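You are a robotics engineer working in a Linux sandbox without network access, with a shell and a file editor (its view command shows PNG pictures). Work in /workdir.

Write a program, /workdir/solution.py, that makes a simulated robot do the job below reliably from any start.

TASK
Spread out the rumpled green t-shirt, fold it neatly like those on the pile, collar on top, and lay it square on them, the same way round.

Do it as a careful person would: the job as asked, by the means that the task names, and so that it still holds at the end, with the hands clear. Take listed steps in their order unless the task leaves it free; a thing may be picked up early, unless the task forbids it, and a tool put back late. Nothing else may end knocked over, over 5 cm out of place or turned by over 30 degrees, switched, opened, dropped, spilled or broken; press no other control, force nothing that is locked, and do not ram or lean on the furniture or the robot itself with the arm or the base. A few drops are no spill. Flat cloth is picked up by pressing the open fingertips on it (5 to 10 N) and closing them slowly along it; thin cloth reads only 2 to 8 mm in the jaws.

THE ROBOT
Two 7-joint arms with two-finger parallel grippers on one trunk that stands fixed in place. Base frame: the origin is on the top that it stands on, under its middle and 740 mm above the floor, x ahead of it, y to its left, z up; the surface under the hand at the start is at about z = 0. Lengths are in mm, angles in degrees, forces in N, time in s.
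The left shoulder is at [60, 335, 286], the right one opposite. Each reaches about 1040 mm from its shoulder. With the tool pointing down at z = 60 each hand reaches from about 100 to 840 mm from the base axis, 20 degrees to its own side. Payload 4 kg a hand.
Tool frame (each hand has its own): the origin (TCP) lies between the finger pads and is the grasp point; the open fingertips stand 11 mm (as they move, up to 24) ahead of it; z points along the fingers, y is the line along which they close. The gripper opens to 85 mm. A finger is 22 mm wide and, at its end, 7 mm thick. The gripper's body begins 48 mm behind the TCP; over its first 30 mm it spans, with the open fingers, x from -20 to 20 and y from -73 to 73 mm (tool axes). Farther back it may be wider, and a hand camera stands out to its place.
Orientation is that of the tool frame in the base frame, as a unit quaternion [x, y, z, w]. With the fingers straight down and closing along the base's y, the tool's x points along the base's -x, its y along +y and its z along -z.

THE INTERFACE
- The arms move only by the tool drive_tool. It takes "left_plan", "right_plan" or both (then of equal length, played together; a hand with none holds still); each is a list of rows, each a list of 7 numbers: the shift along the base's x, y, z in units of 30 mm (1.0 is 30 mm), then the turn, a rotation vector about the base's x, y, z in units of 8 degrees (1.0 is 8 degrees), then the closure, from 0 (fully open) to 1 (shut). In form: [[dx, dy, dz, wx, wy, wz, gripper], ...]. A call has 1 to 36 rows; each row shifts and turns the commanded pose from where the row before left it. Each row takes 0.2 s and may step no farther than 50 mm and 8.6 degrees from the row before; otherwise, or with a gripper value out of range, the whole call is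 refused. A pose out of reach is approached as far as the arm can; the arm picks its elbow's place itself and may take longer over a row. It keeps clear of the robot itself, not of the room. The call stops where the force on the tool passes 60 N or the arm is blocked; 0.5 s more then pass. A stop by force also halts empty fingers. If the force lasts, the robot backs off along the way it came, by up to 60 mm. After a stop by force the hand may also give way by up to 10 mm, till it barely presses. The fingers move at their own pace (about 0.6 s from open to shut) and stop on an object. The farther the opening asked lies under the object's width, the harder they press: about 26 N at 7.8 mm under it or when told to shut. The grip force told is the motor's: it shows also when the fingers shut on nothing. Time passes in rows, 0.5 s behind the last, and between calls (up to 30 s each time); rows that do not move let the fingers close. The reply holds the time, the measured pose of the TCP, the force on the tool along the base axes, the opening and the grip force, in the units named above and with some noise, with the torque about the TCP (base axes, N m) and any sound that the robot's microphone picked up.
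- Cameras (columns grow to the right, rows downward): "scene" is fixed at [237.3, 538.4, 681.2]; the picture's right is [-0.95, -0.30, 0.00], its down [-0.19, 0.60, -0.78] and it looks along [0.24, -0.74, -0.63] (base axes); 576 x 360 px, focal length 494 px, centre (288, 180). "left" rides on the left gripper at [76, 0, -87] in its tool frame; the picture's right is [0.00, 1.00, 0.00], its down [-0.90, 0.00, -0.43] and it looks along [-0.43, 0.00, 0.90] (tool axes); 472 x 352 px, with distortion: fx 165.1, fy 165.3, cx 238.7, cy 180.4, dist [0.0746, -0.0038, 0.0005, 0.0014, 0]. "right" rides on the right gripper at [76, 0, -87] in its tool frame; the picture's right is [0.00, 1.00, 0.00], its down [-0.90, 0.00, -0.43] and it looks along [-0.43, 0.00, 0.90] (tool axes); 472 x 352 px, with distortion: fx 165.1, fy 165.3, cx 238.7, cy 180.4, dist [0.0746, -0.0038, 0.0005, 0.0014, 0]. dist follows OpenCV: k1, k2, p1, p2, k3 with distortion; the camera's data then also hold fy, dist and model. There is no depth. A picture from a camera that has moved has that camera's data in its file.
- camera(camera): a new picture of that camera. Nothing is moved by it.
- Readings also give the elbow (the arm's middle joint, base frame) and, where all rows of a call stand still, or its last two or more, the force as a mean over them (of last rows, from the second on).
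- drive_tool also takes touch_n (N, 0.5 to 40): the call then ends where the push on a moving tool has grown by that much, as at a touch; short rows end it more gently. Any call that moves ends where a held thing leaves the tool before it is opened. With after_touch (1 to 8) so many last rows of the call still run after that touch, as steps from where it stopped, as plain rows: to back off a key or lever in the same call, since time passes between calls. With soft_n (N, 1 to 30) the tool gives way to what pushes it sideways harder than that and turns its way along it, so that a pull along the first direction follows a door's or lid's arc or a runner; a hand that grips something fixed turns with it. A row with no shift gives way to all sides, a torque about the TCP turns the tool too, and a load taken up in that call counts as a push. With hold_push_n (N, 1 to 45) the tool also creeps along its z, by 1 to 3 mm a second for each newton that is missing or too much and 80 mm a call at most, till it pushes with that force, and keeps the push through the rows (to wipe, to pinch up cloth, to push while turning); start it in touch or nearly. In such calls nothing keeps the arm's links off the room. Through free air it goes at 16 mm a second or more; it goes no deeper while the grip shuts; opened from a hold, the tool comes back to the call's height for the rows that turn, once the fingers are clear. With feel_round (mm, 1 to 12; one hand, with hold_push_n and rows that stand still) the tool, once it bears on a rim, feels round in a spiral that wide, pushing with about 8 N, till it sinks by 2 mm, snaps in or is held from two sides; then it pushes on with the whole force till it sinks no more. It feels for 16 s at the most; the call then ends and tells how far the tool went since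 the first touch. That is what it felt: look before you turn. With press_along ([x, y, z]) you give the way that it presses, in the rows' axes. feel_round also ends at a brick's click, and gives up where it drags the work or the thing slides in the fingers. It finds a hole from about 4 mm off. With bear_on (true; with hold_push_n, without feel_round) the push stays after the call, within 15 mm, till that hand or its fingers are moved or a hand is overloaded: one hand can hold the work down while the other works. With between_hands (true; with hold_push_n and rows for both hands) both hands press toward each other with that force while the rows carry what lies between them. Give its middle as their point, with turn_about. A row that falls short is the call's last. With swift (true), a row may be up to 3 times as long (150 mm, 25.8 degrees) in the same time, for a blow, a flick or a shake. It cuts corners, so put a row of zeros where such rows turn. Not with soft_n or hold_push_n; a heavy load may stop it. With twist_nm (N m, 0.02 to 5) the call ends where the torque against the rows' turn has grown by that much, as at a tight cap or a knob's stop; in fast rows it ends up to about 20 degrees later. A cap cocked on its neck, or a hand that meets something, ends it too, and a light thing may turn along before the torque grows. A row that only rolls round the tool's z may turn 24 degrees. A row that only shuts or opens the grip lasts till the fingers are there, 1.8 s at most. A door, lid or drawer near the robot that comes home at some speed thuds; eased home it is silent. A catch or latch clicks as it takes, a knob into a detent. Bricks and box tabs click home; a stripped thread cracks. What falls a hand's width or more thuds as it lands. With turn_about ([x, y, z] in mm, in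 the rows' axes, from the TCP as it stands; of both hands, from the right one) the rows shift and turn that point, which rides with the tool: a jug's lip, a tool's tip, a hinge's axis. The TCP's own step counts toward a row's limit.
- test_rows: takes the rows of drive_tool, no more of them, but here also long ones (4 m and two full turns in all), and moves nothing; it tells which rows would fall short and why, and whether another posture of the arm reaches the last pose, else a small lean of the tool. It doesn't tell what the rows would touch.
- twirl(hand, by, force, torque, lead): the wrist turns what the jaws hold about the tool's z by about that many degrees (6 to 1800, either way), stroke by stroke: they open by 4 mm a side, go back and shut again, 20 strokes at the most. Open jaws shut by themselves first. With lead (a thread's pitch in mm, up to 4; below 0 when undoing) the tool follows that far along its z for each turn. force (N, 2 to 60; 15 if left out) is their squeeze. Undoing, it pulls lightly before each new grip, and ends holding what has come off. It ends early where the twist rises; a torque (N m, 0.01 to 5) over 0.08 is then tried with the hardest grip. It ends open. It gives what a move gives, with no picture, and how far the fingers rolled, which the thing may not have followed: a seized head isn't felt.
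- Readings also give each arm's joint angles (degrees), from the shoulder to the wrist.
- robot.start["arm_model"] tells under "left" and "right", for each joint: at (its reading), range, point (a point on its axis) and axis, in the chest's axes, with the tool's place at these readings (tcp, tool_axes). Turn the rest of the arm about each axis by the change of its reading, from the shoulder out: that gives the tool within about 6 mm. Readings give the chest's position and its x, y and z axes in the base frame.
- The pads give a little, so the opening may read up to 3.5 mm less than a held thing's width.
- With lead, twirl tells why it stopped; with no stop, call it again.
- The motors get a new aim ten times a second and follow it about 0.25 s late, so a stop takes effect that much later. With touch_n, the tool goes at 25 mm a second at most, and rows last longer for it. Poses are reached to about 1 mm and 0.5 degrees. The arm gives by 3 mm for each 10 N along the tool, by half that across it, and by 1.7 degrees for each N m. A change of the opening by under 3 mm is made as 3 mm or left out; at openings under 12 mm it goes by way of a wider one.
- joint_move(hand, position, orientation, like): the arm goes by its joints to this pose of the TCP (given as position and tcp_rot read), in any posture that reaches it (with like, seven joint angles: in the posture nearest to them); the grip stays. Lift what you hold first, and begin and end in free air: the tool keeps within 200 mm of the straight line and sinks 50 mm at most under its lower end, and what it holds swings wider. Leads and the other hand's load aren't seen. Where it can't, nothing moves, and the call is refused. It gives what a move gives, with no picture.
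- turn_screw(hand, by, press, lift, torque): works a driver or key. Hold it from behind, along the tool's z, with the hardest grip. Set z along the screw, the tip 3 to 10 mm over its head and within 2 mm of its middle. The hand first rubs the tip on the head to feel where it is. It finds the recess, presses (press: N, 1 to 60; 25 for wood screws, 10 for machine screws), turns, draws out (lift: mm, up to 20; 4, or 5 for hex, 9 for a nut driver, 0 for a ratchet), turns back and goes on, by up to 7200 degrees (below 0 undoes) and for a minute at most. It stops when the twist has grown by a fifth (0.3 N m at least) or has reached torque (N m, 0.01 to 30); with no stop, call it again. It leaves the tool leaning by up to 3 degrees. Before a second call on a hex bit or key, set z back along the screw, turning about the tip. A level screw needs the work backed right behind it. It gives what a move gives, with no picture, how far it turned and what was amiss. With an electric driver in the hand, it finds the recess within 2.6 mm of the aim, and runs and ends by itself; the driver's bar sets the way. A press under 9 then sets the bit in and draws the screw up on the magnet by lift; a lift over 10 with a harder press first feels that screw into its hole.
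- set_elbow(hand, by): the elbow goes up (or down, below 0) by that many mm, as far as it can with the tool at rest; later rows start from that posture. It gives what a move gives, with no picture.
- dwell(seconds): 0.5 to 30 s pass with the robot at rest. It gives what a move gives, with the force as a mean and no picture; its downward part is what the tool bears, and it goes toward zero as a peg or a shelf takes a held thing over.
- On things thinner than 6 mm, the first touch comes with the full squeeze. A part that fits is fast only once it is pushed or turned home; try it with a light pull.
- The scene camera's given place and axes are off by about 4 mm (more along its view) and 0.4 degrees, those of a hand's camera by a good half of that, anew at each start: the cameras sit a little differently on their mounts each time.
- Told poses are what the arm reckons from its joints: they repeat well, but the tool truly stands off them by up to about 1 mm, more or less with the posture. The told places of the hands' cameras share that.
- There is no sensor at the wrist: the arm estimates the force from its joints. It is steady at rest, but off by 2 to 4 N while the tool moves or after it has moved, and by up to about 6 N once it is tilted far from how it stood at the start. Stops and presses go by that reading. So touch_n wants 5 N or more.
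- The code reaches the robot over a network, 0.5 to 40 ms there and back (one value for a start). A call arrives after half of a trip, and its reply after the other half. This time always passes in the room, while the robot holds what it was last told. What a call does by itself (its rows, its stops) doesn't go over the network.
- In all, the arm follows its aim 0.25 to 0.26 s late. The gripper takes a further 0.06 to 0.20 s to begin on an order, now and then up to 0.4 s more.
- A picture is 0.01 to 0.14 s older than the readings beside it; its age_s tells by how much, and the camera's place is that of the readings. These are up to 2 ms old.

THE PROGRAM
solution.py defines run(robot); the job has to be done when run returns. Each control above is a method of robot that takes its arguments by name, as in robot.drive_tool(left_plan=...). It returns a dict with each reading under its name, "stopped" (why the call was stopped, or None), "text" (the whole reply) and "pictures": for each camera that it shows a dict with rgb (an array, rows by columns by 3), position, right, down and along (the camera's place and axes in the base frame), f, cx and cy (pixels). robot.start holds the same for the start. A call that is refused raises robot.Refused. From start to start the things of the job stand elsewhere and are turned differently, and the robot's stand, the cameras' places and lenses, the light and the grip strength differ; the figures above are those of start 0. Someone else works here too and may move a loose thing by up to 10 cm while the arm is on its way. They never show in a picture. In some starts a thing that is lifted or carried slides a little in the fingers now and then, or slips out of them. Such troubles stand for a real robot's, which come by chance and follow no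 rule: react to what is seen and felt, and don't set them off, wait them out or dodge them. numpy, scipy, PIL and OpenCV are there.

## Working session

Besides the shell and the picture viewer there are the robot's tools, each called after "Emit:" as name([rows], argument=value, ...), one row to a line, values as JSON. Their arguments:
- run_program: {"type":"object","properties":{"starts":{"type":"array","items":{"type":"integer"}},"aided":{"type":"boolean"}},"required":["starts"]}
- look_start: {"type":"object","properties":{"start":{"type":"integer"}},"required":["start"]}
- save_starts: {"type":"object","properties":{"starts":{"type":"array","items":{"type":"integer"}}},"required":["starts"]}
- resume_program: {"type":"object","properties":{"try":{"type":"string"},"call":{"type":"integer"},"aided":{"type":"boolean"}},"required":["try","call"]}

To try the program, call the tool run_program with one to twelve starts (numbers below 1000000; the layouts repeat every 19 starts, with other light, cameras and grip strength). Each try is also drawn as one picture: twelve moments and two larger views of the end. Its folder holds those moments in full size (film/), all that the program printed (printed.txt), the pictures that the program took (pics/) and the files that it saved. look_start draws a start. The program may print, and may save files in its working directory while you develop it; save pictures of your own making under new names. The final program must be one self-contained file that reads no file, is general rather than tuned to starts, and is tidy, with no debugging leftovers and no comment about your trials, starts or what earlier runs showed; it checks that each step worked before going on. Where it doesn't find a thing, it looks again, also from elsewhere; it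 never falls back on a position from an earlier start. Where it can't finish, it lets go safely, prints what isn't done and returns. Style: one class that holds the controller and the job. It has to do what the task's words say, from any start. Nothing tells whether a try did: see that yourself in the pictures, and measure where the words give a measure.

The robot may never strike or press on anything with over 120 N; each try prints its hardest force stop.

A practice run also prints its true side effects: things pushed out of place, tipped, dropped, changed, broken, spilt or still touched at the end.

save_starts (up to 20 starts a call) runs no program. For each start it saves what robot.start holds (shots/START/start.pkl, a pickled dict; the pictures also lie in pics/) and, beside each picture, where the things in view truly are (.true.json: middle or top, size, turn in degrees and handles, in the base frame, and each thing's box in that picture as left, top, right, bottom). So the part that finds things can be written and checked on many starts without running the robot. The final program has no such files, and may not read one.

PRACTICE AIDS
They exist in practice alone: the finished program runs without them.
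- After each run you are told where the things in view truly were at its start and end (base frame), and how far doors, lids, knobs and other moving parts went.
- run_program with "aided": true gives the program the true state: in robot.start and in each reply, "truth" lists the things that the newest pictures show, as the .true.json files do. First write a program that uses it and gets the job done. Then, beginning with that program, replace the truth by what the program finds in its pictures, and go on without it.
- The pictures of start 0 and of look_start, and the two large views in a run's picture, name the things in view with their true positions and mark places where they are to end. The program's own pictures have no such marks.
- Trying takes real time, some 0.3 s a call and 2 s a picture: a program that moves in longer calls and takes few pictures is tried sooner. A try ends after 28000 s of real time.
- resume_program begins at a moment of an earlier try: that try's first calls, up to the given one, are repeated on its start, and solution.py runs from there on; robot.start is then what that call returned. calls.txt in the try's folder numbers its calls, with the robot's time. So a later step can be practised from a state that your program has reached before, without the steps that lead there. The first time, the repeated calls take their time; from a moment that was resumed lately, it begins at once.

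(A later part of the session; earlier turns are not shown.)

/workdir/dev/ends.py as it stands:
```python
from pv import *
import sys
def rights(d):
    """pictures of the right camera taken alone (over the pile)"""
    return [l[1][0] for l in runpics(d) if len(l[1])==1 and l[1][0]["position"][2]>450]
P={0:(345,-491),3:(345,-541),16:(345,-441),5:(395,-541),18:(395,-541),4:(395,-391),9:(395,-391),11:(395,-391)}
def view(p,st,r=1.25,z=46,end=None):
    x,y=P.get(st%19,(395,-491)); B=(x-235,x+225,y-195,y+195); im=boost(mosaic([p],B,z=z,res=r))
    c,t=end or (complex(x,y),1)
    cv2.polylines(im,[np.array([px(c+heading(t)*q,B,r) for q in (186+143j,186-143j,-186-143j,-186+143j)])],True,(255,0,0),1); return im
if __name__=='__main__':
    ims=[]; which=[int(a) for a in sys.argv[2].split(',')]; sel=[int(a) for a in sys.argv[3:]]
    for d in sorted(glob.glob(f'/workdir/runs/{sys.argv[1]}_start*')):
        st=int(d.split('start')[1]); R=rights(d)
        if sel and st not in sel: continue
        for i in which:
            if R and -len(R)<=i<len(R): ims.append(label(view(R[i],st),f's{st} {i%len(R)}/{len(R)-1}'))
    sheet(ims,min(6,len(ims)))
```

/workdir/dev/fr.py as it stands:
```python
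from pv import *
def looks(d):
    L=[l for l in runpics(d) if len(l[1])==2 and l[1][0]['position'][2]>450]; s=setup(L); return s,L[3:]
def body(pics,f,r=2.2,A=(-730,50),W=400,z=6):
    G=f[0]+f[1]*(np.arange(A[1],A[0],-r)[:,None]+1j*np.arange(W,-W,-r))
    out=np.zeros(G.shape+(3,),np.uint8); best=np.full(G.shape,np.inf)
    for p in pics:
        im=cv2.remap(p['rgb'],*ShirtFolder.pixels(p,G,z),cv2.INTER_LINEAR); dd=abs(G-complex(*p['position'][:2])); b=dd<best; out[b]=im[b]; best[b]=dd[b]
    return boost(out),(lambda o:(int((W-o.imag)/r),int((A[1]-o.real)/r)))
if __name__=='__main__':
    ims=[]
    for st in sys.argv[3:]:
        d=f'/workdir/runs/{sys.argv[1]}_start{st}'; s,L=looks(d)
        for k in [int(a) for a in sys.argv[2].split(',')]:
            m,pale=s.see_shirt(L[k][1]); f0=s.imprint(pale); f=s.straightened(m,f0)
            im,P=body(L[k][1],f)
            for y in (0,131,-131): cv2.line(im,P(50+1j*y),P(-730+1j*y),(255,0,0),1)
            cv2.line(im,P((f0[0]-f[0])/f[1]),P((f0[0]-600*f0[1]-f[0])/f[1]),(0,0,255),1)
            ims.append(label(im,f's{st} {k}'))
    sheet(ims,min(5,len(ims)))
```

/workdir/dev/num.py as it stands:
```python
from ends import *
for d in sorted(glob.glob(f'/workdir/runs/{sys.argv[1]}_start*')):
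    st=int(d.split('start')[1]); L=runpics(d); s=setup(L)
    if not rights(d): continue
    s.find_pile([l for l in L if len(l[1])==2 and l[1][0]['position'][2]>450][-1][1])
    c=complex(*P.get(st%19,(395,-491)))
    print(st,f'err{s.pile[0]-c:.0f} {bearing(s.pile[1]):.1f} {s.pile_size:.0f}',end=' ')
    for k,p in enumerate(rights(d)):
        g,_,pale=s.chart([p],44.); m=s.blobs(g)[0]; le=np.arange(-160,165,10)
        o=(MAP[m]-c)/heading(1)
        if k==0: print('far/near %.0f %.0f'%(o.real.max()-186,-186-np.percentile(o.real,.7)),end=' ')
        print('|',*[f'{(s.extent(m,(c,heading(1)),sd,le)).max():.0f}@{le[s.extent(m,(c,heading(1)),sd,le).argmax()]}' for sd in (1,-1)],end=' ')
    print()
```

```bash
cd /workdir/dev; cmp core.py ../solution.py && echo same; python num.py 062; python ends.py 062 -1; ls
```

```text
same
354 err-1-2j 1.4 353+278j far/near 8 -6 | 145@20 155@90 | 145@30 149@-20 
355 err-5-4j 1.4 352+277j far/near -12 -6 | 159@20 160@70 | 136@-80 153@20 
356 err-6+3j 1.2 360+282j far/near 4 6 | 154@60 145@100 
357 err-6+1j 1.2 357+281j far/near 0 4 | 149@-20 137@10 
358 err-5-0j 1.6 356+278j far/near -4 15 | 156@80 140@80 | 145@130 142@80 
359 err-4+3j 1.5 351+275j far/near 4 -5 | 154@60 153@100 | 148@50 141@10 
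360 err-3-1j 1.2 352+277j far/near -2 -3 | 135@110 165@100 | 135@90 157@110 | 135@90 152@50 
361 err-3+0j 1.3 359+282j far/near 0 3 | 155@140 158@70 | 149@140 150@80 
362 err-4-1j 1.4 354+279j far/near 2 -3 | 144@60 163@110 | 144@60 149@10 
363 err-1+0j 1.5 357+281j far/near 20 -5 | 157@120 168@60 | 144@150 151@10 
364 err-5+1j 1.2 361+282j far/near 6 15 | 160@40 160@80 | 151@130 153@130 
365 err-4+0j 1.7 355+278j far/near -4 3 | 146@30 152@70 | 147@30 148@80 
__pycache__
a.png
b.png
band.py
band2.py
band3.py
both.py
chk.py
chk2.py
chk3.py
core.py
core_031.py
core_037.py
core_038.py
core_048.py
core_056.py
core_060.py
core_Q1.py
core_T.py
dbg.py
dbg_048.py
ends.py
ex.py
exp_f.py
exp_j.py
exp_l.py
exp_m.py
exp_n.py
exp_o.py
exp_p.py
exp_q.py
exp_r.py
exp_s.py
exp_t.py
exp_u.py
exp_v.py
exp_w.py
exp_x.py
exp_y.py
fin.py
fr.py
fr2.py
hang.py
hl.py
hl2.py
hm.py
lib.py
me.py
mo.py
mock.py
nk.py
nk2.py
num.py
ov0.png
ov1.png
ov2.png
ov3.png
pv.py
rv.py
sf.py
sh.py
sl.py
t.py
tl.py
two.py
v.py
xv.py
```

View /workdir/dev/a.png

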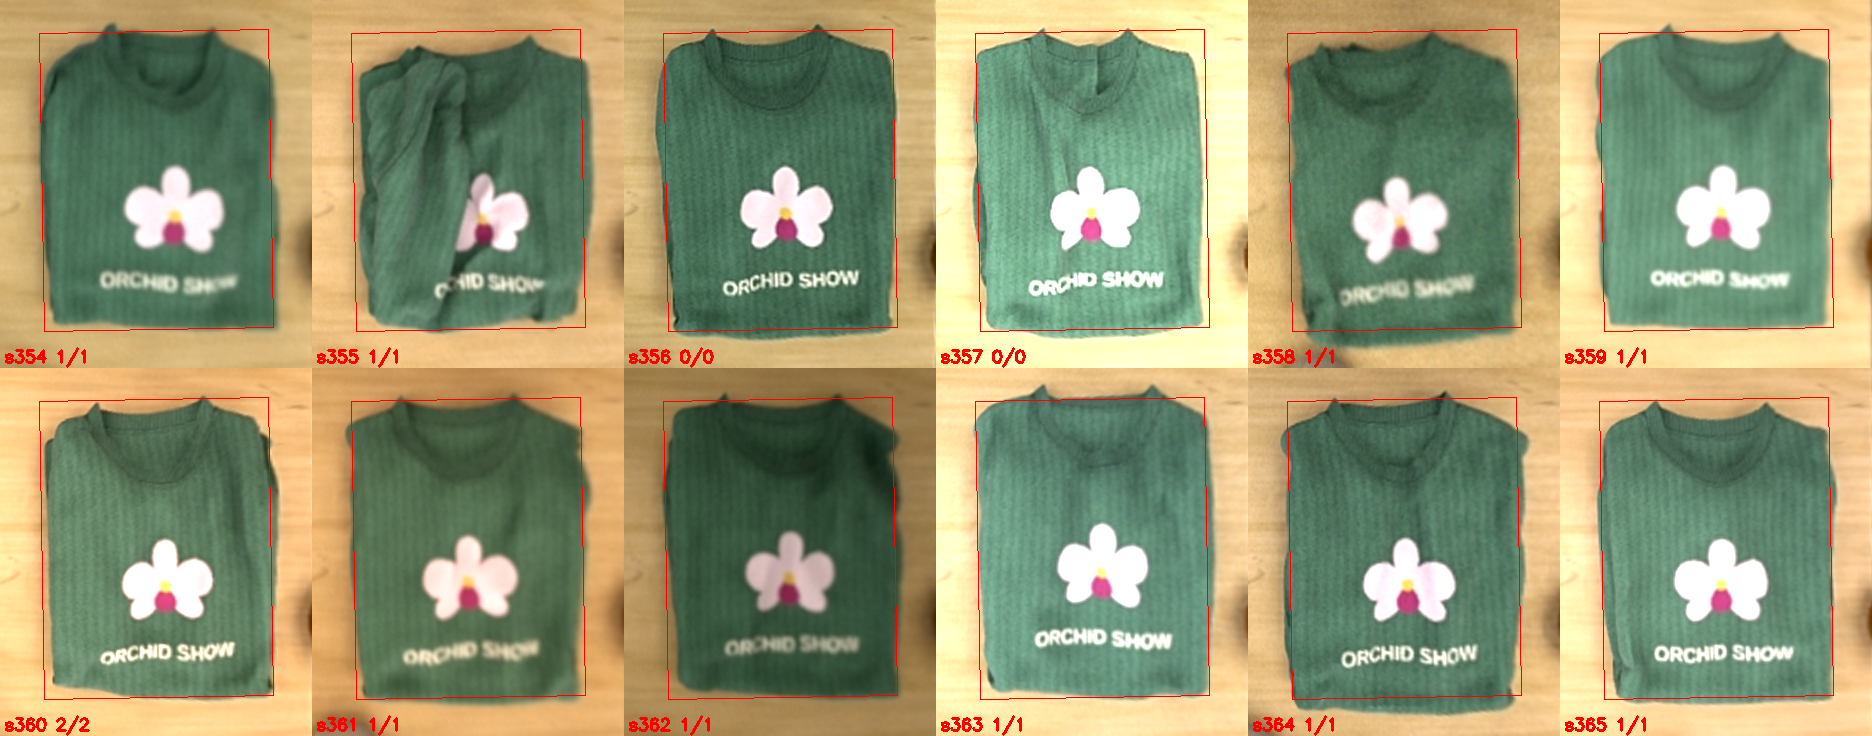

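```bash
cd /workdir/dev; cat ends.py; cat hl2.py; cat fr2.py; cat me.py
```

```text
from pv import *
import sys
def rights(d):
    """pictures of the right camera taken alone (over the pile)"""
    return [l[1][0] for l in runpics(d) if len(l[1])==1 and l[1][0]["position"][2]>450]
P={0:(345,-491),3:(345,-541),16:(345,-441),5:(395,-541),18:(395,-541),4:(395,-391),9:(395,-391),11:(395,-391)}
def view(p,st,r=1.25,z=46,end=None):
    x,y=P.get(st%19,(395,-491)); B=(x-235,x+225,y-195,y+195); im=boost(mosaic([p],B,z=z,res=r))
    c,t=end or (complex(x,y),1)
    cv2.polylines(im,[np.array([px(c+heading(t)*q,B,r) for q in (186+143j,186-143j,-186-143j,-186+143j)])],True,(255,0,0),1); return im
if __name__=='__main__':
    ims=[]; which=[int(a) for a in sys.argv[2].split(',')]; sel=[int(a) for a in sys.argv[3:]]
    for d in sorted(glob.glob(f'/workdir/runs/{sys.argv[1]}_start*')):
        st=int(d.split('start')[1]); R=rights(d)
        if sel and st not in sel: continue
        for i in which:
            if R and -len(R)<=i<len(R): ims.append(label(view(R[i],st),f's{st} {i%len(R)}/{len(R)-1}'))
    sheet(ims,min(6,len(ims)))
from fr import *
ims=[]
for d in sorted(glob.glob(f'/workdir/runs/{sys.argv[1]}_start*')):
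    if sys.argv[2:] and d[-3:] not in sys.argv[2:]: continue
    s,L=looks(d); s.look_from=lambda *a: L[-1][1]; s.look_at_strip(0)
    H=[l for l in runpics(d) if len(l[1])==1 and l[1][0]['position'][2]<450]
    C=[l.split() for l in open(d+'/calls.txt')]; n0=L[-1][0]+1
    print(d[-3:],' '.join(c[3][0]+f'{float(c[1])-float(b[1]):.1f}' for b,c in zip(C,C[1:]) if n0<int(c[0])<=H[0][0]),end=' => ')
    for n,(p,) in H:
        s.photograph=lambda h:[p]; o=s.collar_offset(); print(o,end=' ')
        r=1.7; G=s.pile[0]+s.pile[1]*(np.arange(260,-20,-r)[:,None]+1j*np.arange(220,-220,-r))
        im=boost(cv2.remap(p['rgb'],*s.pixels(p,G,10.),cv2.INTER_LINEAR))
        cv2.line(im,(int((220-o)/r),0),(int((220-o)/r),25),(0,0,255),1); ims.append(label(im,d[-3:]))
    print()
sheet(ims,7)
from fr import *
ims=[]
for d in sorted(glob.glob(f'/workdir/runs/{sys.argv[1]}_start*')):
    st=int(d.split('start')[1]); s,L=looks(d)
    try:
        s.look_from=lambda *a: L[-1][1]; f=s.look_at_strip(0)
    except Exception as e: print(st,e); continue
    im,P=body(L[-1][1],f,r=1.9,W=190,A=(-720,30),z=10)
    for y in (0,131,-131): cv2.line(im,P(50+1j*y),P(-730+1j*y),(255,0,0),1)
    ims.append(label(im,f's{st}'))
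sheet(ims,6 if len(ims)>8 else len(ims))
from pv import *
from both import order
P={0:(345,-491),3:(345,-541),16:(345,-441),5:(395,-541),18:(395,-541),4:(395,-391),9:(395,-391),11:(395,-391)}
def measure(d,p):
    st=int(d.split('start')[1]); c=complex(*P.get(st%19,(395,-491))); r=1.0
    B=(c.real-240,c.real+240,c.imag-210,c.imag+210); out={}
    for z in (42,56):
        im=cv2.GaussianBlur(mosaic([p],B,z=z,res=r).astype(np.float32),(0,0),1)+1; g=(im[...,1]-im[...,0])/(im[...,1]+im[...,0])
        lo,hi=np.percentile(g,8),np.percentile(g,75); m=g>(lo*.62+hi*.38)
        lab,n=ndimage.label(m); m=ndimage.binary_fill_holes(lab==np.bincount(lab.ravel())[1:].argmax()+1)
        i,j=np.nonzero(m); out[z]=((B[1]-i*r)+1j*(B[3]-j*r)-c)/heading(1)
    o=out[42]; f=out[56]
    ex=lambda o,s,x:(s*o.imag[abs(o.real-x)<6]).max()
    top=o[o.real>o.real.max()-14]
    return dict(far=o.real.max()-186,near=-186-np.median([f.real[abs(f.imag-y)<4].min() for y in range(-110,111,20)]),nearmax=-186-f.real.min(),
      Lmax=o.imag.max()-143,Rmax=-o.imag.min()-143,Lmid=ex(f,1,0)-143,Rmid=ex(f,-1,0)-143,Lf=ex(f,1,-150)-143,Rf=ex(f,-1,-150)-143,W=np.ptp(o.imag),Len=o.real.max()-f.real.min())
if __name__=='__main__':
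    rows=[]
    for d in sorted(glob.glob(f'/workdir/runs/{sys.argv[1]}_start*'),key=lambda d:(int(open(d+'/printed.txt').read().split()[1]) if open(d+'/printed.txt').read().startswith('v ') else 0,d)):
        t=open(d+'/printed.txt').read(); L=runpics(d)
        if t.startswith('v ') and ' one ' not in t and ' end' not in t: continue
        i=-2 if (' one ' in t and (' end' in t or 'QUIT' in t)) else -1
        try: m=measure(d,L[i][1][-1])
        except Exception as e: print(d[-3:],'?'); continue
        if not rows: print('        ',*[f'{k:>5}'[:5] for k in m])
        rows.append(list(m.values())); print(t[:4] if t.startswith('v ') else '    ',d[-3:],*[f'{v:5.0f}' for v in m.values()])
    print('median  ',*[f'{v:5.0f}' for v in np.median(rows,0)])
```

```bash
cd /workdir/dev; cp core.py core_062.py; python fr2.py 062; cp a.png b.png; python hl2.py 062
```

```text
354 d1.1 d3.9 c0.0 d3.0 d3.9 d3.2 c0.0 d2.7 d2.7 d1.0 d2.1 c0.0 => -8 
355 d3.5 c0.0 d2.8 d3.1 d1.1 d2.7 d2.9 d1.1 d2.8 c0.0 => -28 -14 
356  => -2 
357  => -12 
358 d3.9 c0.0 d3.5 d2.7 d1.0 d2.1 c0.0 => 12 
359 d2.9 d1.1 d2.8 c0.1 => -6 
360 d2.9 d4.2 c0.0 d2.8 d4.1 d0.9 d2.8 c0.0 d3.6 d2.9 d1.7 d2.1 => 16 2 
361 c0.0 d3.0 d2.7 d1.0 d2.7 d3.0 d0.9 d2.3 c0.0 => 16 4 
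362 d3.0 d4.0 d3.1 c0.0 d2.8 d3.2 d1.1 d2.3 c0.0 => 24 6 
363 c0.1 d2.9 d2.7 d1.0 d2.8 d3.4 d1.7 d2.1 c0.0 => 14 -2 
364 d2.6 d4.3 c0.0 d3.5 d2.9 d1.1 d2.9 d3.1 d0.9 d2.2 c0.0 => 42 -20 
365 d3.7 c0.1 d2.7 d3.5 d1.0 d2.1 c0.0 => 10 
```

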